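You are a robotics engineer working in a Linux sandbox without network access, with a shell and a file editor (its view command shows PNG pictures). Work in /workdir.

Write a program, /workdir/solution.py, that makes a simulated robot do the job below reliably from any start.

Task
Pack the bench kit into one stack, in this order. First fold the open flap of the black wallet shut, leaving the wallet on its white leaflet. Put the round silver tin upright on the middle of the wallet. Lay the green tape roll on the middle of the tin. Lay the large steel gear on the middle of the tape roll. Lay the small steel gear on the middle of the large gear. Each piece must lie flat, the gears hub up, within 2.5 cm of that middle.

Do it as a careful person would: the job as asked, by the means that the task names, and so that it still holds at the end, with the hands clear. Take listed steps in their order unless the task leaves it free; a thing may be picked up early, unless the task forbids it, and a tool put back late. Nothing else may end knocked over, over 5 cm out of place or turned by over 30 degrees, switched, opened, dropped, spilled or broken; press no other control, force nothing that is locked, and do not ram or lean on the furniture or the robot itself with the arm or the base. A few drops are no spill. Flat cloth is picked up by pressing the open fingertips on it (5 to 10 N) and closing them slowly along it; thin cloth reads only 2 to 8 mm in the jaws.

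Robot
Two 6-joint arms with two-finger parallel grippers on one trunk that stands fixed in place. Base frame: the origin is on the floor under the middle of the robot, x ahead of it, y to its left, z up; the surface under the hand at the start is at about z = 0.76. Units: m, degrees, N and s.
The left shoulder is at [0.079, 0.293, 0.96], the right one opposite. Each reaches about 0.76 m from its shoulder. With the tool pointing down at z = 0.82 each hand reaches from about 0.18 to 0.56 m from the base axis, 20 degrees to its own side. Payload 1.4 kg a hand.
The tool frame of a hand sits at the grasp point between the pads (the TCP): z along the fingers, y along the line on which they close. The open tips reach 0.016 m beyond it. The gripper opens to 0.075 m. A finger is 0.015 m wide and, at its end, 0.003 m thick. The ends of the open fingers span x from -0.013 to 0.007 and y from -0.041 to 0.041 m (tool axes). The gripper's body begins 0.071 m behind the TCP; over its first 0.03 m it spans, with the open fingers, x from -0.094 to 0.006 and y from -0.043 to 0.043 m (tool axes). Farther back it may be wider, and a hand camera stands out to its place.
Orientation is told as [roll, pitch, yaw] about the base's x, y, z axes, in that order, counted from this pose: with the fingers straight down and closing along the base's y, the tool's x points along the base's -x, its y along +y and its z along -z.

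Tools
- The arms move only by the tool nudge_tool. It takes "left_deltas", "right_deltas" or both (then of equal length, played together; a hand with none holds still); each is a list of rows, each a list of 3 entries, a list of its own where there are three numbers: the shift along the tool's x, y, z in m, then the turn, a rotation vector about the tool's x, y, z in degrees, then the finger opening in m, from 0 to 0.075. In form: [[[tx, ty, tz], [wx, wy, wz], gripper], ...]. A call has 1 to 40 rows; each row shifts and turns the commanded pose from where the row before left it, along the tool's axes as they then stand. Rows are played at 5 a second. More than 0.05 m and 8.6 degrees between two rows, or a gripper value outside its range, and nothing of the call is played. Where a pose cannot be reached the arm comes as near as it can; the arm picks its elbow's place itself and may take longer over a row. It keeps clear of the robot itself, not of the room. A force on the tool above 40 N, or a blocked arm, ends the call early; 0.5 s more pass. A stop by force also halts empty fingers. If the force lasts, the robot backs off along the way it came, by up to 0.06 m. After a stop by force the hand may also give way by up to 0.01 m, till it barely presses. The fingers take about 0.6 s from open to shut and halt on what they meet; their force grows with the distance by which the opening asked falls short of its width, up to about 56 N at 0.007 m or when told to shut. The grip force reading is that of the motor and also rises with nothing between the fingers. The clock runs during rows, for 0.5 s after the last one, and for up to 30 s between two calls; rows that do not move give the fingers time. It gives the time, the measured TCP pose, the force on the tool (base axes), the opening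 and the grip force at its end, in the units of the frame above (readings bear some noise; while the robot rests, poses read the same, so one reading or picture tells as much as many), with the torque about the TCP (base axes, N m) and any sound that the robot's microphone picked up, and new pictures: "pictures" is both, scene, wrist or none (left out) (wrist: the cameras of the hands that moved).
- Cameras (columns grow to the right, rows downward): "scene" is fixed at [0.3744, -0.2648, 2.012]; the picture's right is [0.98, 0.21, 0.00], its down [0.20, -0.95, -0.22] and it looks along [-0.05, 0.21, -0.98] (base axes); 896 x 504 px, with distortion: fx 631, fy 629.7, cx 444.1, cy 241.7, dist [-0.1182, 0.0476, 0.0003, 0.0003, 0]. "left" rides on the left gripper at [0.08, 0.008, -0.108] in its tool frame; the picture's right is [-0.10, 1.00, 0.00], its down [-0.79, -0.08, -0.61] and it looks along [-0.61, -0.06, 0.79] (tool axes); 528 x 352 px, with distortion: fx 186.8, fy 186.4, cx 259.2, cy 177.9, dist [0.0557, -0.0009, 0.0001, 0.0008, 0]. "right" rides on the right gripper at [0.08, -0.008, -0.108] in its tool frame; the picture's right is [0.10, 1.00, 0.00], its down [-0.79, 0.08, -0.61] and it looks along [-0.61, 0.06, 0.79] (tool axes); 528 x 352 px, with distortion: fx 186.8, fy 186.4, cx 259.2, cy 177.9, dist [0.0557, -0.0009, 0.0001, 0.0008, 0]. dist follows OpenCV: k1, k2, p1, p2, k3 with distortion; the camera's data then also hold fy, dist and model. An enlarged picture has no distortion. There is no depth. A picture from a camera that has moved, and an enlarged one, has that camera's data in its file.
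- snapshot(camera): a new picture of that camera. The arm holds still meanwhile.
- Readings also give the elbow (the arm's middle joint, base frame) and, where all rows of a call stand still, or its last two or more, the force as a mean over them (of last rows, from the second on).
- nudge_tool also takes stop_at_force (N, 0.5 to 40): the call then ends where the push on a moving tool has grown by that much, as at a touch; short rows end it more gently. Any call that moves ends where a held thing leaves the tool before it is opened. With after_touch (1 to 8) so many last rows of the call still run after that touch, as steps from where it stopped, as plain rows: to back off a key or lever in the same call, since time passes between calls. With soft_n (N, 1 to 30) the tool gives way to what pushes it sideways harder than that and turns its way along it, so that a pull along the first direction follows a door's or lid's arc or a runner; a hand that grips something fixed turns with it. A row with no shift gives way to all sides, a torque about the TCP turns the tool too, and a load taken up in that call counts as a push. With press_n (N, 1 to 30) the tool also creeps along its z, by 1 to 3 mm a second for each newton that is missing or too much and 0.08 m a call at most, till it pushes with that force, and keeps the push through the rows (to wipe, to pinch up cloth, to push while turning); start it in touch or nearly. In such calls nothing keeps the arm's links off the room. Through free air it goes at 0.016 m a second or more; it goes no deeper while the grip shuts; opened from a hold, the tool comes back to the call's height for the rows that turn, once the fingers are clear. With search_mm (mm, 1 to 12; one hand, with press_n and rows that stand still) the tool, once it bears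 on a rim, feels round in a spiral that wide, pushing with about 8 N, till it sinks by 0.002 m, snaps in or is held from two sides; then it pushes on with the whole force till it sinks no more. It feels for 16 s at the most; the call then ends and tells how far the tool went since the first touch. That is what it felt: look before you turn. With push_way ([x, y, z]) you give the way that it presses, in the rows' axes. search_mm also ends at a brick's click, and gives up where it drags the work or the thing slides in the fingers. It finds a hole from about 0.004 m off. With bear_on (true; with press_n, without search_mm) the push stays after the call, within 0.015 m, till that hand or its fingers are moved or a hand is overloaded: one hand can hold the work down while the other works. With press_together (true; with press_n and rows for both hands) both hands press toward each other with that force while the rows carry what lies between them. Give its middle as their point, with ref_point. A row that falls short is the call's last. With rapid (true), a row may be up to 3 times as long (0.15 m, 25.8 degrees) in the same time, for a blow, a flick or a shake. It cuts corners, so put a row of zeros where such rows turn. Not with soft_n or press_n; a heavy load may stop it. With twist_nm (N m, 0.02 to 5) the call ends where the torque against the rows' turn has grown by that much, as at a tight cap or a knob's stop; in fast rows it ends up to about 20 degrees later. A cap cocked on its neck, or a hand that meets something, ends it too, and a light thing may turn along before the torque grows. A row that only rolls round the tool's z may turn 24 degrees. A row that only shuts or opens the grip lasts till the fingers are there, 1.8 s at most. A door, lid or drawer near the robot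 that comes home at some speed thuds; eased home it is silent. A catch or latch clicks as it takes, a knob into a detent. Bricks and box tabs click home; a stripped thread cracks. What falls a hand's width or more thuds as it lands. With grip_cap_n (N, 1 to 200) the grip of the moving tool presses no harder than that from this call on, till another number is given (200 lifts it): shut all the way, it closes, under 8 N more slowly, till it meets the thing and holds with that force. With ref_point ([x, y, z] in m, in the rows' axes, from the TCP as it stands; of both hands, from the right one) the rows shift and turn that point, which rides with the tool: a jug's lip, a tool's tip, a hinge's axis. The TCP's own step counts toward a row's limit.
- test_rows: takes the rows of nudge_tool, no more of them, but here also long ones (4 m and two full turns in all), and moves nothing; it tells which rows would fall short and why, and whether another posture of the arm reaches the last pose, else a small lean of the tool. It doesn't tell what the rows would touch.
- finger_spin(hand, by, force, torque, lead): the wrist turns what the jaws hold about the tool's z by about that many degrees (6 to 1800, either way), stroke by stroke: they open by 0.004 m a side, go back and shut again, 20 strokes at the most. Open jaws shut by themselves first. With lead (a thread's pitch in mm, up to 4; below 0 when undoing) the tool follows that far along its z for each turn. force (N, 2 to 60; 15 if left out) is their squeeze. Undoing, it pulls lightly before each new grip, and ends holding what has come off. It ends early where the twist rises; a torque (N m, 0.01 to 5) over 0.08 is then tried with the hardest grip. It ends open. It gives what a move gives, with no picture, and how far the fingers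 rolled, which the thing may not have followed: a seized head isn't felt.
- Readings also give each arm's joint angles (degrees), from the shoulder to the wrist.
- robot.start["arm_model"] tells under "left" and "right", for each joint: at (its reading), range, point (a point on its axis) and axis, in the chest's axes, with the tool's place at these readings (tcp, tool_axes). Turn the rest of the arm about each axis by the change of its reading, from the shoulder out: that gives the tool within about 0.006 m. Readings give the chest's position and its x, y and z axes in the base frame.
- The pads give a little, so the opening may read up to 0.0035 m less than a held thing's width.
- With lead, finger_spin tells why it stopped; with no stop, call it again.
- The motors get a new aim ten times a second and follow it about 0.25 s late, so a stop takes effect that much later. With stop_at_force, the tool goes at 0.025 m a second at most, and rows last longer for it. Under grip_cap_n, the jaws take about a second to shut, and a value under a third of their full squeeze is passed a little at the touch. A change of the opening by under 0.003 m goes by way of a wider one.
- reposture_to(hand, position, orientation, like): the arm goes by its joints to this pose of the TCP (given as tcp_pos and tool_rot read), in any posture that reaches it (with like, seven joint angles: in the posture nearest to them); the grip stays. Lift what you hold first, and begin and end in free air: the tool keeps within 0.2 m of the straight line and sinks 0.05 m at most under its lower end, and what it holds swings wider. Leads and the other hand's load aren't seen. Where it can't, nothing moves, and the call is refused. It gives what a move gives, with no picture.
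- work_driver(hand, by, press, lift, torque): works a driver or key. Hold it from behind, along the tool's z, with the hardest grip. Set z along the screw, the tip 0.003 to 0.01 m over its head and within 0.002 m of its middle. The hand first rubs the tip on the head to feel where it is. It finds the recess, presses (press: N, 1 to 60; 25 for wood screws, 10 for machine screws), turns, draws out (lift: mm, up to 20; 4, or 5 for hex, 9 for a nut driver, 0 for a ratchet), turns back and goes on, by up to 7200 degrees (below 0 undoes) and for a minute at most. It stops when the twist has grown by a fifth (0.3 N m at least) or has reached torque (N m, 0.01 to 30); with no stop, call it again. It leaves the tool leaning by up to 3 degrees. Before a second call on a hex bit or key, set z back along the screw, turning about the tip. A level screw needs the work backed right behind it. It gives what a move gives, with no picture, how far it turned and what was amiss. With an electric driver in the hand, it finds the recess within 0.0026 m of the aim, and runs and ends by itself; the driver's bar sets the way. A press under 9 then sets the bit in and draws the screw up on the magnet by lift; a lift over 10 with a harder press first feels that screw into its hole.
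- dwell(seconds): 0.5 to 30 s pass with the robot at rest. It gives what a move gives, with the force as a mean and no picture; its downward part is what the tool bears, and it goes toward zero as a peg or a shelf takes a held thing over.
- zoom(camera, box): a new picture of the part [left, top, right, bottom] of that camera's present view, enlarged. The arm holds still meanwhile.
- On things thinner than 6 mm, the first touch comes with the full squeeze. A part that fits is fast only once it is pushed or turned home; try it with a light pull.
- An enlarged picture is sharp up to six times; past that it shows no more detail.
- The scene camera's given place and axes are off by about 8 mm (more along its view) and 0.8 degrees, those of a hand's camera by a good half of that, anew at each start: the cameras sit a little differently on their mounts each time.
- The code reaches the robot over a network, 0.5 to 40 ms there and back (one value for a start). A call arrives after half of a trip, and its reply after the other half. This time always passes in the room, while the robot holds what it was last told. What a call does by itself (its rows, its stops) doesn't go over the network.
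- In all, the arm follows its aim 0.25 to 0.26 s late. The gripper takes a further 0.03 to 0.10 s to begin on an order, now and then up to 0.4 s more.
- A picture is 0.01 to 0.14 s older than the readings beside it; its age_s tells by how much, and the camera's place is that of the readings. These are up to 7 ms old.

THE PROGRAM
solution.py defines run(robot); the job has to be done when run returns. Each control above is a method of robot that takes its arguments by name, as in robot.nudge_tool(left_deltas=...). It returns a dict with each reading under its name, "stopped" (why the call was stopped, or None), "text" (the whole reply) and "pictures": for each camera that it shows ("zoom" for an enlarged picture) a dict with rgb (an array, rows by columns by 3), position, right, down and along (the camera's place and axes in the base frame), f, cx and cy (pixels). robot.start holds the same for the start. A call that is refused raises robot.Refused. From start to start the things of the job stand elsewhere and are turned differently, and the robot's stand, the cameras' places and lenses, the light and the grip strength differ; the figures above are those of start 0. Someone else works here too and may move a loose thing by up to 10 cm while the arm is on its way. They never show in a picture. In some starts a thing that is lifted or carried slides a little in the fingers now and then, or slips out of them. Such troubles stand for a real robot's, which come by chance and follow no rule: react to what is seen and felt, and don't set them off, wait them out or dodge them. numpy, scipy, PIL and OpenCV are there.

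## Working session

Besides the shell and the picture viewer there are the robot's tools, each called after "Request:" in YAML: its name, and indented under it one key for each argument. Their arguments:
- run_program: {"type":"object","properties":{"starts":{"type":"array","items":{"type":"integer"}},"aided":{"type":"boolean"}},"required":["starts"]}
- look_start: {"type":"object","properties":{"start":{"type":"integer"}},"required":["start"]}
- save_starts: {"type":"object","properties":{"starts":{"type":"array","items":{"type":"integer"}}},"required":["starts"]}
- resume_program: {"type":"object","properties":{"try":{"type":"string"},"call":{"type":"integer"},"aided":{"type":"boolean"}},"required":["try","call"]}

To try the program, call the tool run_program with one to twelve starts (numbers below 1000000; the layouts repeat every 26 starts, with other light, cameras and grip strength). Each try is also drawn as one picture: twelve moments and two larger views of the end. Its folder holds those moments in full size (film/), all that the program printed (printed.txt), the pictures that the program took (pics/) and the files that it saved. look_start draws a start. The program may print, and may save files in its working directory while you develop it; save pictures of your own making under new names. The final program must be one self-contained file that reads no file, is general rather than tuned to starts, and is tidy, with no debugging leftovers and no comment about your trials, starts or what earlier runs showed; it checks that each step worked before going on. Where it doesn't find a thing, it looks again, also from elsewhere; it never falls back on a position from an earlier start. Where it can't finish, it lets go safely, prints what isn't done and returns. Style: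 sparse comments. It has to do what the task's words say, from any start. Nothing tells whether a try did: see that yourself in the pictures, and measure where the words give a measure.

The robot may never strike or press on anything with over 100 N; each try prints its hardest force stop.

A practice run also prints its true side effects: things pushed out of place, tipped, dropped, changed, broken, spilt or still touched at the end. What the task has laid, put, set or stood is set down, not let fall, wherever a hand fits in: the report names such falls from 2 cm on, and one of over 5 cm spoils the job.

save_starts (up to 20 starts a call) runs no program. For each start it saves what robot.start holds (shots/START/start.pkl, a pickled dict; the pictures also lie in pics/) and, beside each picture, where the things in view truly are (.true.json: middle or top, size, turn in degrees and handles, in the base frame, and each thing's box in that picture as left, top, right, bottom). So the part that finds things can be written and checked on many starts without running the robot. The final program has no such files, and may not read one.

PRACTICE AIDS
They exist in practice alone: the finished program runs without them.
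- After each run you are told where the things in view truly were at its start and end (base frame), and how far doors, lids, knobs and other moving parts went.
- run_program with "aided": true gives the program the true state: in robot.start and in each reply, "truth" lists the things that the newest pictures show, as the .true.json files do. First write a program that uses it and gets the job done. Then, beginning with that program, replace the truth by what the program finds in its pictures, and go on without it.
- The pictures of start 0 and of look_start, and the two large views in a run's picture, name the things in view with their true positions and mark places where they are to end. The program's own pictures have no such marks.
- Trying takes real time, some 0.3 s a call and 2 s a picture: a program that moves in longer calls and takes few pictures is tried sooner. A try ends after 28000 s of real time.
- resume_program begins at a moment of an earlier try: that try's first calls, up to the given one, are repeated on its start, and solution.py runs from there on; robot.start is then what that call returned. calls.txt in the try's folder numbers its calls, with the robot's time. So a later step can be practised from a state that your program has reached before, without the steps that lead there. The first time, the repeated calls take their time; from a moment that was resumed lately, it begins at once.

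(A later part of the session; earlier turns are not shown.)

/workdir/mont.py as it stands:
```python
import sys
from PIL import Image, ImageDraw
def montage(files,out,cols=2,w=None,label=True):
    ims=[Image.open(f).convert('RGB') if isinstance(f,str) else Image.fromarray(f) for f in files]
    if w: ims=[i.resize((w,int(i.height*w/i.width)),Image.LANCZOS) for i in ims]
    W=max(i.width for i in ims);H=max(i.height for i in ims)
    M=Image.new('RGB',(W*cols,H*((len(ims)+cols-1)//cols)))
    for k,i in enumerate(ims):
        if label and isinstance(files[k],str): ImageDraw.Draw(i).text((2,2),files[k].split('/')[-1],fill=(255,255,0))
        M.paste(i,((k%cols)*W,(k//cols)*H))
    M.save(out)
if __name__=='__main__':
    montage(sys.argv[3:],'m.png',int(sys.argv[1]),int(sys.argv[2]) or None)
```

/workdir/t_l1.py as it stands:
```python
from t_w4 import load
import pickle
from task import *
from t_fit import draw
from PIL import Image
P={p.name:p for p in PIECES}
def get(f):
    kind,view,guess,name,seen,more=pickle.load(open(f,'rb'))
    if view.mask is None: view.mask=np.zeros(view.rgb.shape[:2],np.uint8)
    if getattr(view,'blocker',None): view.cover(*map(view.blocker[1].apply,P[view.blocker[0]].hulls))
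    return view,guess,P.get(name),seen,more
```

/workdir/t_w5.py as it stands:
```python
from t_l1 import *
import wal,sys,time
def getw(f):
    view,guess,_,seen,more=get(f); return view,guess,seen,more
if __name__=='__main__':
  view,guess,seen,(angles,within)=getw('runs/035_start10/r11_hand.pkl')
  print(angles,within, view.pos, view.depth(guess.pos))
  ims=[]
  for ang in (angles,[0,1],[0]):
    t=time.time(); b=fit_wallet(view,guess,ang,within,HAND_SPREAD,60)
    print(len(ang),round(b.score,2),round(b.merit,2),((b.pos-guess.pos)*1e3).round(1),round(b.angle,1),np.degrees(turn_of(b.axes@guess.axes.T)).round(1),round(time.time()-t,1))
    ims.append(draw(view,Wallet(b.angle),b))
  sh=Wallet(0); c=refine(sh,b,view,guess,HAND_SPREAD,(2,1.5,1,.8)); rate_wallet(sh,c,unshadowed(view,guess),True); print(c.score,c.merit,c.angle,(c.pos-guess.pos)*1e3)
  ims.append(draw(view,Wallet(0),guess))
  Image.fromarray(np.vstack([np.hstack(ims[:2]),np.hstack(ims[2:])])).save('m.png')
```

```bash
cd /workdir && for s in 144; do echo == $s; grep -vE "^\s+(move|nudge|lower|stall)" runs/038_start$s/log.txt | cut -c1-150 | head -150; done
```

```text
== 144
fingers left 0.995 [-3.3 -3.   4.2]
fingers right 0.994 [-1.8  0.2  2.1]
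scene wallet 0.997 [ 0.575 -0.046  0.77 ] yaw 39.6 angle 152.4
wallet right 0.922 off [  7.  -13.1  -1.5] angle 151.5 skew [ 1.2 -1.5 -4. ]
drift right [ 12.2 -14.    0. ]
{'side': 'left', 'turned': -10, 'tilt': 69, 'spin': 70, 'across': -0.022, 'slant': np.float64(0.41), 'gap': 43, 'room': 45, 'low': 27, 'risk': 36.6} (
pinned [ 2.7  5.9 -6.9] [-5.8 -0.9  5.5]
viewpoint 3.64 [-165.   38.   60.] [-20.  11.  20.]
wallet left 0.929 off [ 3.3 -5.2 28.5] angle 145.5 skew [ 0.6  4.7 -0.7]
under [-0.  -0.3  1.3] [-7.1  3.5  1.6]
scene wallet 0.993 [ 0.578 -0.04   0.771] yaw 42.9 angle 23.7
wallet right 0.959 off [-8.7  2.4 -4.8] angle 25.4 skew [ 1.7  0.3 -3.5]
         TEXT heard: thud
pressed [0.6 0.  3. ] [1.1 0.7 6.8]
scene wallet 0.99 [ 0.577 -0.039  0.771] yaw 43.9 angle 0.0
wallet right 0.764 off [-10.2  -2.3   7.2] angle 36.4 skew [ 1.7  1.1 -3.4]
pressed [ 0.  -0.2 -7.6] [-4.6 -1.5  5.8]
scene wallet 0.99 [ 0.577 -0.039  0.771] yaw 44.0 angle 0.0
wallet right 0.762 off [-11.1   0.2   5.8] angle 41.9 skew [ 2.   1.5 -3.6]
pressed [ 2.7  2.9 -5.9] [2.3 0.9 5.8]
scene wallet 0.993 [ 0.577 -0.039  0.771] yaw 44.0 angle 0.0
wallet right 0.756 off [-10.8  -0.7   6.3] angle 41.4 skew [ 1.8  1.3 -3.6]
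pressed [ 1.7 -0.  -6.7] [2.  2.3 7.9]
scene wallet 0.991 [ 0.578 -0.038  0.771] yaw 44.0 angle 0.0
wallet right 0.767 off [-10.8  -0.3   5.5] angle 41.2 skew [ 2.   1.3 -3.6]
pressed [ 3.4  1.1 -5.9] [-0.7 -0.3  5.4]
scene wallet 0.992 [ 0.58  -0.037  0.771] yaw 44.3 angle 0.0
wallet right 0.76 off [-10.7  -1.7   5.9] angle 41.3 skew [ 1.8  1.3 -3.5]
pressed [ 4.8  3.  -5.7] [-3.2 -0.8  3.8]
scene wallet 0.988 [ 0.581 -0.037  0.771] yaw 44.4 angle 0.0
wallet right 0.759 off [-11.5   0.2   5.6] angle 41.9 skew [ 1.8  1.5 -3.7]
pressed [ 1.2  1.6 -5.6] [-7.7 -2.9  4.9]
scene wallet 0.992 [ 0.584 -0.036  0.771] yaw 44.6 angle 0.0
wallet right 0.76 off [-11.1  -0.3   5.3] angle 42.5 skew [ 2.   1.4 -3.6]
pressed [ 4.3  2.2 -5.4] [3.1 0.9 5.3]
scene wallet 0.994 [ 0.586 -0.034  0.771] yaw 45.1 angle 0.0
wallet right 0.767 off [-10.3  -1.8   5.4] angle 41.5 skew [ 2.3  1.5 -3.5]
pressed [ 2.4  0.9 -6. ] [-0.9  0.1  6.2]
scene wallet 0.992 [ 0.589 -0.033  0.771] yaw 45.4 angle 0.0
wallet right 0.985 off [-9.5  0.5 -2. ] angle 0.0 skew [ 0.7  0.2 -3.9]
drift right [  6.2 -16.9  -0. ]
dragged [-17.5  -9.5   0. ] -5.8
scene wallet 0.991 [ 0.589 -0.032  0.771] yaw 45.5 angle 0.0
found silver tin [0.476 0.114 0.756] 0.988
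PLAN silver tin right 0.0 30 30
see silver tin 0.873 off [ 2.6  6.1 -2.2] lean [-1.2 -1.7]
see silver tin 0.831 off [-1.   4.8  1. ] lean [-1.3 -1.4]
at grip [ 0.118  0.334 -0.216] [ 0.5 -0.6  1.1]
gripped 70.2
see silver tin 0.862 off [-0.7  0.5  1.6] lean [-0.07   0.427]
wallet right 0.967 off [ 0.4  5.7 -4. ] angle 0.0 skew [ 2.1  1.3 -3.1]
drift right [  7.6 -10.9  -0. ]
place 0 miss [  9.2   9.1 -53.1] tip [-2.  -1.7]
see silver tin 0.869 off [0.036 0.358 0.045] lean [-2.1  0.1]
wallet right 0.958 off [-0.9  2.2 -0.1] angle 0.0 skew [ 2.1  1.3 -3.2]
place 1 miss [  2.3   1.7 -15. ] tip [ 0.  -1.4]
see silver tin 0.911 off [ 0.362 -0.28   0.001] lean [-2.9  0.8]
wallet right 0.951 off [-0.363 -0.586  0.46 ] angle 0.0 skew [ 2.3  1.3 -3.4]
place 2 miss [ 0.962  0.839 -0.803] tip [ 0.7 -2.2]
scene wallet 0.999 [ 0.588 -0.033  0.771] yaw 45.6 angle 0.0
stacked? silver tin 1.0 [-4.7 -5.5  0. ]
found large gear [ 0.427 -0.224  0.76 ] 0.468
found small gear [ 0.342 -0.105  0.76 ] 0.493
found green tape roll [ 0.501 -0.325  0.754] 0.951
PLAN green tape roll right 0.0 39 39
see green tape roll 0.958 off [-1.5 -8.  -4.1] lean [-3.4  1. ]
see green tape roll 0.974 off [-0.539 -0.549  0.479] lean [-3.4  1.2]
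at grip [ 0.441  0.387 -0.711] [0.3 0.6 2.1]
gripped 60.8
see green tape roll 0.86 off [ 1.   0.6 -0.1] lean [-0.284  0.543]
see silver tin 0.849 off [ 0.1 -0.8 -4.5] lean [-2.4 -0.3]
drift right [ 7.1 -7.5 -0. ]
place 0 miss [ 17.8   9.2 -52.5] tip [-2.1 -0.9]
see green tape roll 0.894 off [-0.356 -0.168 -0.02 ] lean [-2.6  0.7]
see silver tin 0.872 off [0.354 0.268 0.169] lean [-2.  -1.1]
place 1 miss [  2.5   1.7 -13.7] tip [ 0.6 -1.8]
see green tape roll 0.85 off [-0.468  0.068  0.479] lean [-2.5  0.4]
see silver tin 0.856 off [0.5 0.6 2.3] lean [-0.8 -3. ]
place 2 miss [-1.9 -0.9 -2.5] tip [ 1.7 -3.4]
scene wallet 0.998 [ 0.588 -0.032  0.771] yaw 45.5 angle 0.0
stacked? green tape roll 0.914 [-3.3 -3.8 27.7]
      on silver tin 0.997 [ 1.   1.5 27.7]
found large gear [ 0.427 -0.224  0.76 ] 0.616
PLAN large gear right 0.0 27 27
see large gear 0.775 off [-0.9 -8.4 -3.3] lean [-2.5  0.9]
see large gear 0.88 off [-0.929 -0.963 -0.195] lean [-2.7  0.8]
at grip [-1.5 -0.6  0.3] [-1.5  0.7  4.8]
gripped 50.4
see large gear 0.67 off [-0.5  0.1 -1.3] lean [-0.492  0.981]
see green tape roll 0.963 off [ 0.5 -4.4 -2.7] lean [-1.6 -0.9]
drift right [ 6.4 -9.6 -0. ]
place 0 miss [  0.4  -3.6 -44.3] tip [-1.1 -1.9]
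see large gear 0.804 off [-0.5 -0.4  1. ] lean [-2.3  0.8]
see green tape roll 0.963 off [-0.026  0.393  0.631] lean [-1.9 -0.7]
place 1 miss [  3.6   2.  -13.4] tip [ 0.4 -1.5]
see large gear 0.811 off [ 0.16  -0.009 -0.096] lean [-2.5  1.6]
see green tape roll 0.931 off [-1.1 -1.3  0.4] lean [-2.1 -0. ]
place 2 miss [-0.814  0.933 -0.421] tip [ 0.4 -1.6]
scene wallet 0.996 [ 0.586 -0.031  0.771] yaw 43.3 angle 0.0
stacked? large gear 0.893 [-0.7 -5.3 46.7]
      on green tape roll 0.833 [ 2.4 -2.  19. ]
found small gear [ 0.343 -0.105  0.76 ] 0.523
PLAN small gear right -15.0 27 27
see small gear 0.718 off [ 2.  -5.1 -2.5] lean [-2.  -0.1]
see small gear 0.857 off [-0.572 -0.338  0.371] lean [-2.2 -0.1]
at grip [-0.299  0.636  0.516] [-2.7 -2.   4.8]
gripped 38.5
see small gear 0.661 off [-0.222  0.429 -0.661] lean [-0.2  1.1]
see large gear 0.714 off [ 0.8 -4.5 -2.8] lean [-2.5  0.2]
drift right [  7.5 -10.6  -0. ]
place 0 miss [  2.4  -1.2 -45.9] tip [-2.3 -0.9]
see small gear 0.812 off [-0.839 -0.494  0.223] lean [-2.9  1.5]
see large gear 0.768 off [-1.   2.1  0.4] lean [-2.3 -0.7]
place 1 miss [  1.9   1.9 -12.9] tip [ 0.5 -2.3]
see small gear 0.83 off [-0.139 -0.172  0.027] lean [-3.1  1.7]
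see large gear 0.739 off [ 0.419 -0.304  0.941] lean [-2.2 -0.6]
place 2 miss [-0.315 -0.741 -0.118] tip [ 0.8 -2.3]
scene wallet 0.998 [ 0.587 -0.03   0.771] yaw 44.4 angle 0.0
stacked? small gear 0.831 [-1.4 -5.3 62.7]
      on large gear 0.882 [-0.8  0.4 16. ]
The wallet is shut and all four pieces are stacked on it.
```

```bash
cd /workdir && cat eyes.py wal.py
```

```text
from fold import *
from srch import *
from dbg import *  #D

ANY_ANGLE, WIDE_OPEN = range(0, 176, 8), range(96, 176, 8)
SCENE_SPREAD = [0.02, 0.02, 0.001, 0.001, 0.001, 0.2, 0.2]
HAND_SPREAD = [0.04, 0.04, 0.03, 0.08, 0.08, 0.1, 0.2]
AGAIN_SPREAD = [0.003, 0.003, 0.0015, 0.008, 0.008, 0.02, 0.2]
SURE = {TIN: 0.76, TAPE: 0.7, LARGE: 0.36, SMALL: 0.36}
GOOD = {TIN: 0.74, TAPE: 0.78, LARGE: 0.58, SMALL: 0.6}
STACKED = {TIN: 0.6, TAPE: 0.7, LARGE: 0.5, SMALL: 0.645}
SEAT = MIDDLE - [0.004, 0, 0]
OFF_CENTRE = {TIN: 0.02, TAPE: 0.018, LARGE: 0.015, SMALL: 0.0075}


class Sight:
    """A thing as one hand saw it, and the turn that corrects that hand's reading of its own attitude."""

    def __init__(self, arm, seen, axes):
        self.skew, self.score = axes @ seen.axes.T, seen.score
        self.pose = Pose(arm.pose.pos + self.skew @ (seen.pos - arm.pose.pos), axes)

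    def expected(self, arm):
        """How the thing should look from where the hand is now."""
        return Pose(arm.pose.pos + self.skew.T @ (self.pose.pos - arm.pose.pos), self.skew.T @ self.pose.axes)

    def command(self, pose):
        return Pose(pose.pos, self.skew.T @ pose.axes)

    def at(self, local):
        return self.command(self.pose @ local)


def level_sight(arm, seen):
    """A sight of something that lies level, unless it leans by more than the hand can be wrong."""
    lean = righting(seen.axes[:, 2], UP)
    return Sight(arm, seen, turn(lean * (np.linalg.norm(lean) < 0.15)) @ seen.axes)


def at_height(point, view, height):
    """The point slid along the line of sight, along which the scene camera tells little."""
    return view.pos + (point - view.pos) * (height - view.pos[2]) / (point[2] - view.pos[2])


def grounded(point, view):
    """The point on the bench, unless it clearly lies higher."""
    return point if point[2] > TABLE + 0.013 else at_height(point, view, TABLE)


class Eyes:
    """Finds the things of the job with the scene camera and the hands' cameras."""

    def __init__(self, robot, arms):
        self.robot, self.arms = robot, arms
        self.scene = self.close_up = self.wallet = None
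        self.places = {}

    def picture(self, camera):
        return View(self.robot.snapshot(camera=camera)["pictures"][camera])

    def zoom(self, camera, view, points, margin):
        """An enlarged picture of the points, with a margin (m) around them."""
        points = np.atleast_2d(points)
        uv, pad = view.project(points), margin / np.maximum(view.pixel(points), 1e-5)[:, None]
        low, high = np.maximum((uv - pad).min(0), 0), np.minimum((uv + pad).max(0), view.size)
        reach = np.clip(((high - low) / view.size).max(), 0.15, 0.99) * view.size / 2
        centre = np.clip((low + high) / 2, reach, view.size - reach - 1)
        box = [int(v) for v in (*(centre - reach), *(centre + reach))]
        near = View(self.robot.zoom(camera=camera, box=box)["pictures"]["zoom"])
        near.tint = view.tint if camera == "scene" else near.tint
        return near

    def hand_view(self, arm, points, margin):
        """An enlarged picture from a hand, with its camera's true place and with the fingers masked."""
        lens = arm.pose @ arm.camera
        arm.lens.pos, arm.lens.axes = lens.pos, lens.axes
        view = self.zoom(arm.side, arm.lens, points, margin)
        camera = arm.pose @ arm.mount @ arm.pose.inverse() @ Pose(view.pos, view.axes)
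        view.pos, view.axes = camera.pos, camera.axes
        view.cover(*(arm.pose.apply(finger_points(side, arm.width, 0.008)) for side in (-1, 1)))
        return view

    def calibrate(self, arm):
        """Find where the fingers truly are in the hand's camera, against another background if need be."""
        for swivel in (0.4, 0.8, 0):
            arm.lens = self.picture(arm.side)
            arm.camera = arm.pose.inverse() @ Pose(arm.lens.pos, arm.lens.axes)
            fingers = locate_fingers(self.zoom(arm.side, arm.lens, arm.pose.pos, 0.06), arm.pose, arm.width)
            log("fingers", arm.side, fingers.score, arm.pose.local(fingers.pos) * 1e3)  #D
            if fingers.score > 0.8:
                arm.mount = fingers.inverse() @ arm.pose
                arm.park()
                return
            arm.swing(PARK + [swivel, 0, 0, 0, 0, 0])
        raise Failed(f"the {arm.side} hand's camera does not show its fingers clearly")

    def park(self):
        for arm in sorted(self.arms, key=lambda arm: -arm.pose.pos[2]):
            arm.park()

    def survey(self):
        self.park()
        self.scene = self.picture("scene")
        return self.scene

    def lookouts(self):
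        """Views of the bench from the hands, for what the scene camera does not show."""
        for arm, heading in product(self.arms, (-40, -5, 30)):
            heading *= arm.outward
            way = np.array([np.cos(np.radians(heading)), np.sin(np.radians(heading)), 0])
            spot = np.r_[arm.chain.points[0][:2], TABLE] + 0.44 * way
            axes = tool_axes(heading, 12)
            arm.travel(Pose(spot - 0.255 * axes[:, 2], axes))
            yield spot, self.hand_view(arm, spot, 0.13)
            if heading in (30, -30):
                arm.park()

    def best_wallet(self, view, guesses, angles):
        last = self.wallet
        if last:
            guesses = [guess for guess in guesses
                       if guess.axes[:, 0] @ last.axes[:, 0] > 0.6 and np.linalg.norm(guess.pos - last.pos) < 0.18]
        fits = [fit_wallet(view, guess, angles, 0.016, SCENE_SPREAD, 3) for guess in guesses]
        fits = [pose for pose in fits if pose.score > 0.55 and on_paper(pose, view) > 0.45]
        return max(fits, key=lambda pose: pose.merit + 2 * on_paper(pose, view), default=None)

    def find_wallet(self, angles):
        """The pose of the wallet's hinge on the bench, with the flap's angle."""
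        scene = self.survey()
        best = self.wallet and self.best_wallet(scene, [self.wallet], angles)
        if best is None:
            best = (self.best_wallet(scene, wallet_guesses(scene, 3), angles)
                    or self.best_wallet(scene, wallet_guesses(scene, 8), angles))
        elif best.score < 0.85:
            best = self.best_wallet(scene, [best] + wallet_guesses(scene, 8), angles) or best
        if best is None:
            found = (self.best_wallet(view, wallet_guesses(view, 3), angles) for _, view in self.lookouts())
            best = next(filter(None, found), None)
            scene = self.survey()
        if best is None:
            raise Failed("the wallet was not found")
        ends = best.apply(np.array([[-0.06, 0, 0], [0.06 if max(angles) > 90 else -0.05, 0, 0.03]]))
        self.close_up = self.zoom("scene", scene, ends, 0.085)
        closer = fit_wallet(self.close_up, Pose([*best.pos[:2], TABLE + PIVOT], best.axes), angles, 0.01, SCENE_SPREAD)
        record("scene", self.robot, self.close_up, best, Wallet(closer.angle), closer)  #D
        best = closer if closer.score > 0.6 else best
        level = turn(righting(best.axes[:, 2], UP)) @ best.axes
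        self.wallet = Pose([*best.pos[:2], TABLE + PIVOT], level, best.score)
        self.wallet.angle = best.angle
        log("scene wallet", best.score, best.pos, "yaw", np.degrees(np.arctan2(level[1, 0], level[0, 0])), "angle", best.angle)  #D
        return self.wallet

    def see_wallet(self, arm, guess, angles, within, view=None):
        if view is None:
            slabs = [slab for angle in (angles[0], angles[-1], np.mean(angles)) for slab in Wallet(angle).slabs]
            view = self.hand_view(arm, guess.apply(np.vstack([slab.apply(Wallet.rim[::9, :3]) for slab in slabs])), 0.035)
        seen = fit_wallet(view, guess, angles, within, *((HAND_SPREAD, 60) if within > 0.01 else (AGAIN_SPREAD, 8)))
        record("hand", self.robot, view, guess, Wallet(seen.angle), seen, angles, within)  #D
        sight = Sight(arm, seen, self.wallet.axes)
        sight.angle = seen.angle
        log("wallet", arm.side, seen.score, "off", (seen.pos - guess.pos) * 1e3, "angle", seen.angle, "skew", np.degrees(turn_of(sight.skew)))  #D
        return sight

    def inspect_wallet(self, arm, angles):
        """Take a hand's camera to the wallet and look at all of it."""
        guess = moved(self.wallet, arm.drift)
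        middle = guess.apply(MIDDLE * (self.wallet.angle < 100))
        for distance, turned in ((0.17, 0), (0.2, 25)):
            choices = [tool_axes(arm.heading(middle) + turned * arm.outward, tilt) for tilt in range(15, 60, 5)]
            poses = [Pose(middle - distance * axes[:, 2] + 0.01 * UP, axes) for axes in choices]
            arm.travel(max(poses, key=lambda pose: min(arm.chain.margin(pose), 6)))
            sight = self.see_wallet(arm, guess, angles, 0.05)
            if sight.score > 0.6:
                break
        else:
            raise Failed("the wallet is not where it was seen")
        if sight.score > 0.85 and not 10 < sight.angle < 100:
            arm.drift = (sight.pose.pos - self.wallet.pos) * [1, 1, 0]
            log("drift", arm.side, arm.drift * 1e3)  #D
        return sight

    def find(self, piece):
        """Where a piece stands; the hands have to be out of the way."""
        centres = [np.array([x, y, TABLE]) for x in (0.36, 0.57) for y in np.arange(-0.42, 0.64, 0.21)]
        centres.sort(key=lambda centre: np.linalg.norm(centre - self.wallet.pos * [0.7, 1, 1]))
        doubtful = []
        for centre in [self.places[piece]] + centres if piece in self.places else centres:
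            tile = self.zoom("scene", self.scene, centre, 0.185)
            for other in PIECES:
                if other is piece or other not in self.places:
                    for pose in sightings(other, tile, tile.middle(), 0.36):
                        if pose.score > SURE[other]:
                            self.places[other] = grounded(pose.pos, tile)
                            log("found", other.name, pose.pos, pose.score)  #D
                            if other is piece:
                                return self.places[piece]
                            break
                        doubtful += [pose] * (other is piece)
        doubtful.sort(key=lambda pose: -pose.score)
        closer = ((pose.pos, self.zoom("scene", self.scene, pose.pos, 0.07), 0.04) for pose in doubtful[:4])
        for centre, view, half in chain(closer, ((spot, view, 0.2) for spot, view in self.lookouts())):
            poses = [pose for rise in (0, 0.02) for pose in sightings(piece, view, centre + rise * UP, half + piece.radius)]
            best = max(poses, key=lambda pose: pose.score, default=Pose(centre))
            log("closer", piece.name, best.pos, best.score)  #D
            if best.score > SURE[piece]:
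                self.places[piece] = grounded(best.pos, view)
                return self.places[piece]
        raise Failed(f"the {piece.name} was not found")

    def see(self, arm, piece, guess, within, view=None):
        """A piece's pose as the hand's camera shows it, or None; it looks harder if the first fit is poor."""
        if view is None:
            view = self.hand_view(arm, guess.pos + piece.face / 2 * UP, piece.radius + within + 0.004)
        rough = within > 0.01
        seen = locate(piece, view, guess, within, *((0.08, 0.014, 12) if rough else (0.024, 0.008, 5)))
        if seen.score < GOOD[piece]:
            log("   poor", seen.score)  #D
            wider = locate(piece, view, guess, max(within, 0.016), 0.3, 0.024 if rough else 0.012, 12)
            seen = wider if wider.score > seen.score + 0.04 else seen
        record("piece", self.robot, view, guess, piece, seen, within)  #D
        log("see", piece.name, seen.score, "off", (seen.pos - guess.pos) * 1e3, "lean", np.degrees(righting(UP, seen.axes[:, 2]))[:2])  #D
        return seen if seen.score > GOOD[piece] - (0.03 if rough else 0.1) else None

    def count_stacked(self, most):
        """How many pieces lie properly on the wallet, the seat for the next, and that one's place if it is near."""
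        middle = self.find_wallet([0]).apply(MIDDLE)
        view, stray = self.close_up, None
        for count in range(most, 0, -1):
            piece = PIECES[count - 1]
            floor = middle + sum(lower.height for lower in PIECES[:count - 1]) * UP
            top = locate(piece, view, Pose(floor), 0.035, 0.02, 0.008)
            record("stack", self.robot, view, Pose(floor), piece, top)  #D
            foot = at_height(top.pos, view, floor[2])
            log("stacked?", piece.name, top.score, (foot - middle) * 1e3)  #D
            if top.score < STACKED[piece]:
                stray = None
                continue
            view.cover(*map(top.apply, piece.hulls))
            under = middle
            if count > 1:
                below = PIECES[count - 2]
                under = locate(below, view, Pose(floor - below.height * UP), 0.03, 0.02, 0.008)
                log("      on", below.name, under.score, (foot - at_height(under.pos, view, floor[2] - below.height)) * 1e3)  #D
                under = at_height(under.pos, view, floor[2] - below.height)
            if np.hypot(*(foot - under)[:2]) < OFF_CENTRE[piece]:
                return count, foot + piece.height * UP, stray
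            stray = foot
        return 0, self.wallet.apply(SEAT), stray
from vis import *

LENGTH, HALF_WIDTH, THICK = 0.108, 0.044, 0.0095
PIVOT = 0.011
MIDDLE = np.array([-0.055, 0, THICK])


def flap_frame(angle):
    """The flap's frame in the hinge's: x from the hinge to the free edge, z out of the outer face."""
    return Pose([0, 0, 0], turn([0, np.radians(angle), 0]) @ np.diag([-1, -1, 1]))


def slab_rim(corner=0.01):
    a = np.linspace(0, np.pi / 2, 5)
    arc = np.c_[LENGTH - corner + corner * np.sin(a), HALF_WIDTH - corner + corner * np.cos(a), 0 * a]
    half = np.vstack([[0.014, HALF_WIDTH, 0], arc])
    return polyline(np.vstack([half, half[::-1] * [1, -1, 1]]), 0.0015)


def through_slab(points, eye, slack):
    ray = np.where(np.abs(eye - points) < 1e-9, 1e-9, eye - points)
    low, high = np.array([0, -HALF_WIDTH, 0]), np.array([LENGTH, HALF_WIDTH, THICK])
    t0, t1 = (low - slack - points) / ray, (high + slack - points) / ray
    return np.minimum(np.maximum(t0, t1).min(1), 1) > np.maximum(np.minimum(t0, t1).max(1), 0)


class Wallet:
    """The wallet's silhouette in the frame of its hinge, where x points away from the base."""
    rim = slab_rim()
    face = np.array([[r, y, THICK / 2] for r in np.linspace(0.028, 0.098, 10) for y in np.linspace(-0.035, 0.035, 10)])

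    def __init__(self, angle):
        self.angle = angle
        self.bend(0)

    def bend(self, by):
        self.angle = float(np.clip(self.angle + by, 0, 175))
        self.slabs = [Pose([0, 0, -THICK], flap_frame(0).axes), flap_frame(self.angle)]

    @staticmethod
    def swings(points):
        return (points[:, 2] > 0) | (points[:, 0] > 0.005)

    def outline(self, eye):
        parts = []
        for slab, other, slack in ((*self.slabs, 0.0005), (*self.slabs[::-1], -0.0005)):
            local = slab.local(eye)
            facing = (np.cross(UP, self.rim[:, 3:]) * (local - self.rim[:, :3])).sum(1) > 0
            upper = facing != (local[2] > THICK / 2)
            points = slab.apply(self.rim[:, :3] + np.where(upper, THICK - 0.001, 0.001)[:, None] * UP)
            ways = self.rim[:, 3:] @ slab.axes.T * np.sign(local[2] - THICK / 2)
            apart = ~through_slab(other.local(points + 10 * (points - eye)), other.local(eye), slack)
            shown = np.cumsum(np.linalg.norm(np.cross(ways, unit(points - eye)), axis=1))
            parts.append(np.hstack([points, ways])[apart & (np.diff(np.floor(shown), prepend=0) > 0)])
        return np.vstack(parts)


def brightness(view, uv):
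    return np.log(sample(view.rgb, uv).mean(-1) + 8)


def rate_wallet(shape, pose, view, bare):
    """Score a fit by its edges and, if it is bare, its dark inside; the merit also counts the outline's length."""
    _, uv, normal = drawn(shape, pose, view, view)
    keep = view.inside(uv, 6)
    faces = view.project(pose.apply(np.vstack([slab.apply(shape.face) for slab in shape.slabs])))
    faces = faces[view.inside(faces) & bare]
    pose.angle, pose.merit = shape.angle, 0.0
    if keep.sum() < 30:
        pose.score = 0.0
        return pose
    step = normal[keep] * max(2.0, 0.002 / view.pixel(pose.pos))
    inner, outer = (brightness(view, uv[keep] + k * step) for k in (1, -1))
    pale = (brightness(view, faces) > np.percentile(outer, 75) - 0.3).mean() if len(faces) else 0.0
    pose.score = (pose.score + np.clip((outer - inner) / 0.4, -1, 1).mean()) / 2 - pale
    pose.merit = max(pose.score - 0.45, 0.01 * pose.score) * keep.sum() / 160
    return pose


def unshadowed(view, guess):
    """The view with the brown shadows on the bench lightened, so that they do not pass for grey leather."""
    colour = blur(np.log(view.rgb + np.float32(6)), 1.4)
    warmth = colour[..., 0] - colour[..., 2]
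    uv = view.project(guess.apply(Wallet(0).slabs[0].apply(Wallet.face)))
    uv = uv[view.inside(uv)]
    if len(uv) < 20:
        return view
    light = sample(colour.mean(2), uv)
    own = np.median(sample(warmth, uv)[light <= np.median(light)])
    view = copy(view)
    lift = np.clip((warmth - own - 0.055) / 0.12, 0, 1)[..., None]
    view.rgb = (view.rgb + lift * np.maximum(3 * np.exp(light.min()) + 20 - view.rgb, 0)).clip(0, 255).astype(np.uint8)
    view.edges = edge_field(view.rgb)
    return view


def fit_wallet(view, guess, angles, within, spread, keep=4):
    """The hinge pose near a guess, with the flap's angle, that explains the most outline.

    A single angle is taken as known, and things may then lie on the wallet.
    """
    bare = len(angles) > 1
    view, spread = (unshadowed(view, guess), spread) if bare else (view, spread[:6])
    sight, level = unit(guess.pos - view.pos), spread[2] < 0.003
    plan = Plan(view, guess.pos, within + (0.14 if level else 0.18), 0.0015, UP if level else -sight)
    field = blur(plan.edges(), 1.0)
    found = []
    depths = [0] if level else np.linspace(-0.014, 0.014, 3) if bare or within < 0.01 else np.linspace(-0.033, 0.033, 7)
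    for angle, roll, depth in product(angles, (0, -0.07, 0.07), depths):
        shape, pose = Wallet(angle), Pose(guess.pos + depth * plan.normal, turn(roll * plan.normal) @ guess.axes)
        length = view.inside(drawn(shape, pose, view, view)[1]).sum()
        for value, match in matches(shape, pose, plan, field, within, 1 if level and len(angles) > 3 else 3, 3):
            pan = righting(sight, unit(match.pos - view.pos)) * (0 if level else 0.7)
            found.append((value * length ** 0.7, angle, Pose(match.pos, turn(pan) @ pose.axes)))
    found.sort(key=lambda item: -item[0])
    starts = found[:keep]
    for group in range(6):
        starts += [item for item in found[keep:] if item[1] // 30 == group][:1 + keep // 10]
    fits = [rate_wallet(Wallet(0), Pose(guess.pos, guess.axes), view, bare)] * (not starts)
    for _, angle, pose in starts:
        shape = Wallet(angle)
        pose = refine(shape, pose, view, guess, spread, (5, 4, 3, 2.5, 2, 1.5, 1.2, 1, 0.8))
        fits.append(rate_wallet(shape, pose, view, bare))
    return max(fits, key=lambda pose: pose.merit)


def paperiness(rgb, view):
    """From 0 to 1: how much a colour is bluer than the wooden bench without being much darker."""
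    colour = np.log((rgb + 8.0) / view.tint).astype(np.float32)
    return np.clip(np.minimum((colour[..., 2] - colour[..., 0]) / 0.14, (colour[..., 0] + 0.45) / 0.2), 0, 1)


def wallet_guesses(view, count=6):
    """Hinge poses of the wallet-sized dark patches with a paper-white surround, all ways round."""
    plan = Plan(view, np.array([0.5, 0.0, TABLE + PIVOT]), 0.66, 0.003)
    paper = paperiness(plan.rgb, view)
    light = np.log(np.where(plan.valid, plan.rgb.mean(2) + 8, view.tint.mean())).astype(np.float32)
    x, y = np.meshgrid(*[np.arange(-28, 29) * plan.step] * 2)
    fits, yaws = [], np.radians(np.arange(0, 180, 7.5))
    for yaw in yaws:
        along, across = x * np.cos(yaw) + y * np.sin(yaw), y * np.cos(yaw) - x * np.sin(yaw)
        inner = (np.abs(along) < 0.053) & (np.abs(across) < 0.042)
        rim = (np.abs(along) < 0.063) & (np.abs(across) < 0.053) & ~inner
        inner, rim = (mask / np.float32(mask.sum()) for mask in (inner, rim))
        fits.append(np.clip(cv2.filter2D(light, -1, rim - inner), 0, 0.8) * (0.2 + cv2.filter2D(paper, -1, rim)))
    best, guesses = np.argmax(fits, 0), []
    for _, cell in peaks(np.max(fits, 0), count, 8):
        for yaw in yaws[best[cell[1], cell[0]]] + np.arange(4) * np.pi / 2:
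            axes = turn(yaw * UP)
            guesses.append(Pose(np.r_[plan.origin + cell * plan.step, TABLE + PIVOT] + 0.053 * axes[:, 0], axes))
    return guesses


def on_paper(pose, view):
    """How much the ground beside the base looks like the leaflet, which stands well out on one side."""
    strips = np.array([[[x, y, -0.009] for x in np.arange(-0.1, -0.015, 0.003)] for y in (0.051, 0.062, 0.072, 0.082)])
    sides = [paperiness(sample(view.rgb, view.project(pose.apply(strips * [1, side, 1]))), view) for side in (-1, 1)]
    return float(np.mean([side[0] for side in sides]) + max(side[1:].mean() for side in sides)) / 2
```

```bash
cd /workdir && ls runs/038_start144 | head -80; cat dbg.py; cat t_regw.py
```

```text
calls.txt
d01_scene.jpg
d02_hand.jpg
d03_hand.jpg
d04_peekoutside.jpg
d05_peekunder.jpg
d06_peekleave.jpg
d07_scene.jpg
d08_hand.jpg
d09_scene.jpg
d10_hand.jpg
d11_scene.jpg
d12_hand.jpg
d13_scene.jpg
d14_hand.jpg
d15_scene.jpg
d16_hand.jpg
d17_scene.jpg
d18_hand.jpg
d19_scene.jpg
d20_hand.jpg
d21_scene.jpg
d22_hand.jpg
d23_scene.jpg
d24_hand.jpg
d25_scene.jpg
d26_hand.jpg
d27_scene.jpg
d28_piece.jpg
d29_piece.jpg
d30_piece.jpg
d31_hand.jpg
d32_piece.jpg
d33_hand.jpg
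d34_piece.jpg
d35_hand.jpg
d36_scene.jpg
d37_stack.jpg
d38_piece.jpg
d39_piece.jpg
d40_piece.jpg
d41_piece.jpg
d42_piece.jpg
d43_piece.jpg
d44_piece.jpg
d45_piece.jpg
d46_scene.jpg
d47_stack.jpg
d48_piece.jpg
d49_piece.jpg
d50_piece.jpg
d51_piece.jpg
d52_piece.jpg
d53_piece.jpg
d54_piece.jpg
d55_piece.jpg
d56_scene.jpg
d57_stack.jpg
d58_piece.jpg
d59_piece.jpg
d60_piece.jpg
d61_piece.jpg
d62_piece.jpg
d63_piece.jpg
d64_piece.jpg
d65_piece.jpg
d66_scene.jpg
d67_stack.jpg
film
film.png
log.txt
pics
printed.txt
r01_scene.pkl
r02_hand.pkl
r03_hand.pkl
r07_scene.pkl
r08_hand.pkl
r09_scene.pkl
r10_hand.pkl
import pickle, numpy as np, os
from PIL import Image
np.set_printoptions(suppress=True, linewidth=200)
COUNT=[0]; LAST={}
def log(*a):
    print(*[np.round(x, 3 if np.abs(x).max() < 1 else 1) if isinstance(x, (np.ndarray, float)) else x for x in a], flush=True)
def record(kind, robot, view, guess, shape, seen, *more):
    from t_fit import draw
    from vis import Pose
    COUNT[0]+=1
    Image.fromarray(draw(view, shape, seen)).save(f"d{COUNT[0]:02d}_{kind}.jpg", quality=88)
    view.__dict__.pop('edges',None)
    pickle.dump((kind,view,guess,getattr(shape,'name',None),seen,more), open(f"r{COUNT[0]:02d}_{kind}.pkl","wb"))
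def peek(eyes, spot, tag=''):
    COUNT[0]+=1
    Image.fromarray(eyes.zoom("scene", eyes.scene, spot, 0.15).rgb).save(f"d{COUNT[0]:02d}_peek{tag}.jpg", quality=88)
FAILS=[0]
def fail(error):
    log("FAILED",error); FAILS[0]+=1
    if FAILS[0]>=LIMIT[0]: raise KeyError('too many failures')
LIMIT=[12]
def tamper(home):
    from vis import Pose, turn, UP
    for spot,by,spin in TAMPER:
        if not hasattr(home,'tampered') and np.linalg.norm(home.pos[:2]-spot)<0.035:
            home=Pose(home.pos+by,turn(np.radians(spin)*UP)@home.axes); home.tampered=1; log("TAMPERED",np.array(by))
    return home
TAMPER=[]
import sys,glob,time
from t_w5 import *
for d in sorted(sum([glob.glob(f'runs/{r}') for r in sys.argv[1:]],[])):
    n=0; last=None
    for f in sorted(glob.glob(d+'/r*_hand.pkl'),key=lambda f:int(f.split('/r')[-1].split('_')[0])):
        view,guess,seen,(angles,within)=getw(f)
        if last is not None and np.linalg.norm(seen.pos-last)<0.003 and within>0.01: continue
        last=seen.pos
        new=fit_wallet(view,guess,angles,within,*((HAND_SPREAD, 60) if within > 0.01 else (AGAIN_SPREAD, 8))); n+=1
        if np.linalg.norm(new.pos-seen.pos)>0.003 or abs(new.score-seen.score)>0.05 or abs(new.angle-seen.angle)>3:
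            print(f[5:],len(angles),within,'old %.2f %.0f'%(seen.score,seen.angle),((seen.pos-guess.pos)*1e3).round(1),'new %.2f %.0f'%(new.score,new.angle),((new.pos-guess.pos)*1e3).round(1),flush=True)
    print(d,n,flush=True)
```

```bash
cd /workdir && python3 mont.py 2 700 runs/038_start144/d09_scene.jpg runs/038_start144/d10_hand.jpg runs/038_start144/d12_hand.jpg runs/038_start144/d26_hand.jpg; cat t_w5.py
```

```text
from t_l1 import *
import wal,sys,time
def getw(f):
    view,guess,_,seen,more=get(f); return view,guess,seen,more
if __name__=='__main__':
  view,guess,seen,(angles,within)=getw('runs/035_start10/r11_hand.pkl')
  print(angles,within, view.pos, view.depth(guess.pos))
  ims=[]
  for ang in (angles,[0,1],[0]):
    t=time.time(); b=fit_wallet(view,guess,ang,within,HAND_SPREAD,60)
    print(len(ang),round(b.score,2),round(b.merit,2),((b.pos-guess.pos)*1e3).round(1),round(b.angle,1),np.degrees(turn_of(b.axes@guess.axes.T)).round(1),round(time.time()-t,1))
    ims.append(draw(view,Wallet(b.angle),b))
  sh=Wallet(0); c=refine(sh,b,view,guess,HAND_SPREAD,(2,1.5,1,.8)); rate_wallet(sh,c,unshadowed(view,guess),True); print(c.score,c.merit,c.angle,(c.pos-guess.pos)*1e3)
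  ims.append(draw(view,Wallet(0),guess))
  Image.fromarray(np.vstack([np.hstack(ims[:2]),np.hstack(ims[2:])])).save('m.png')
```

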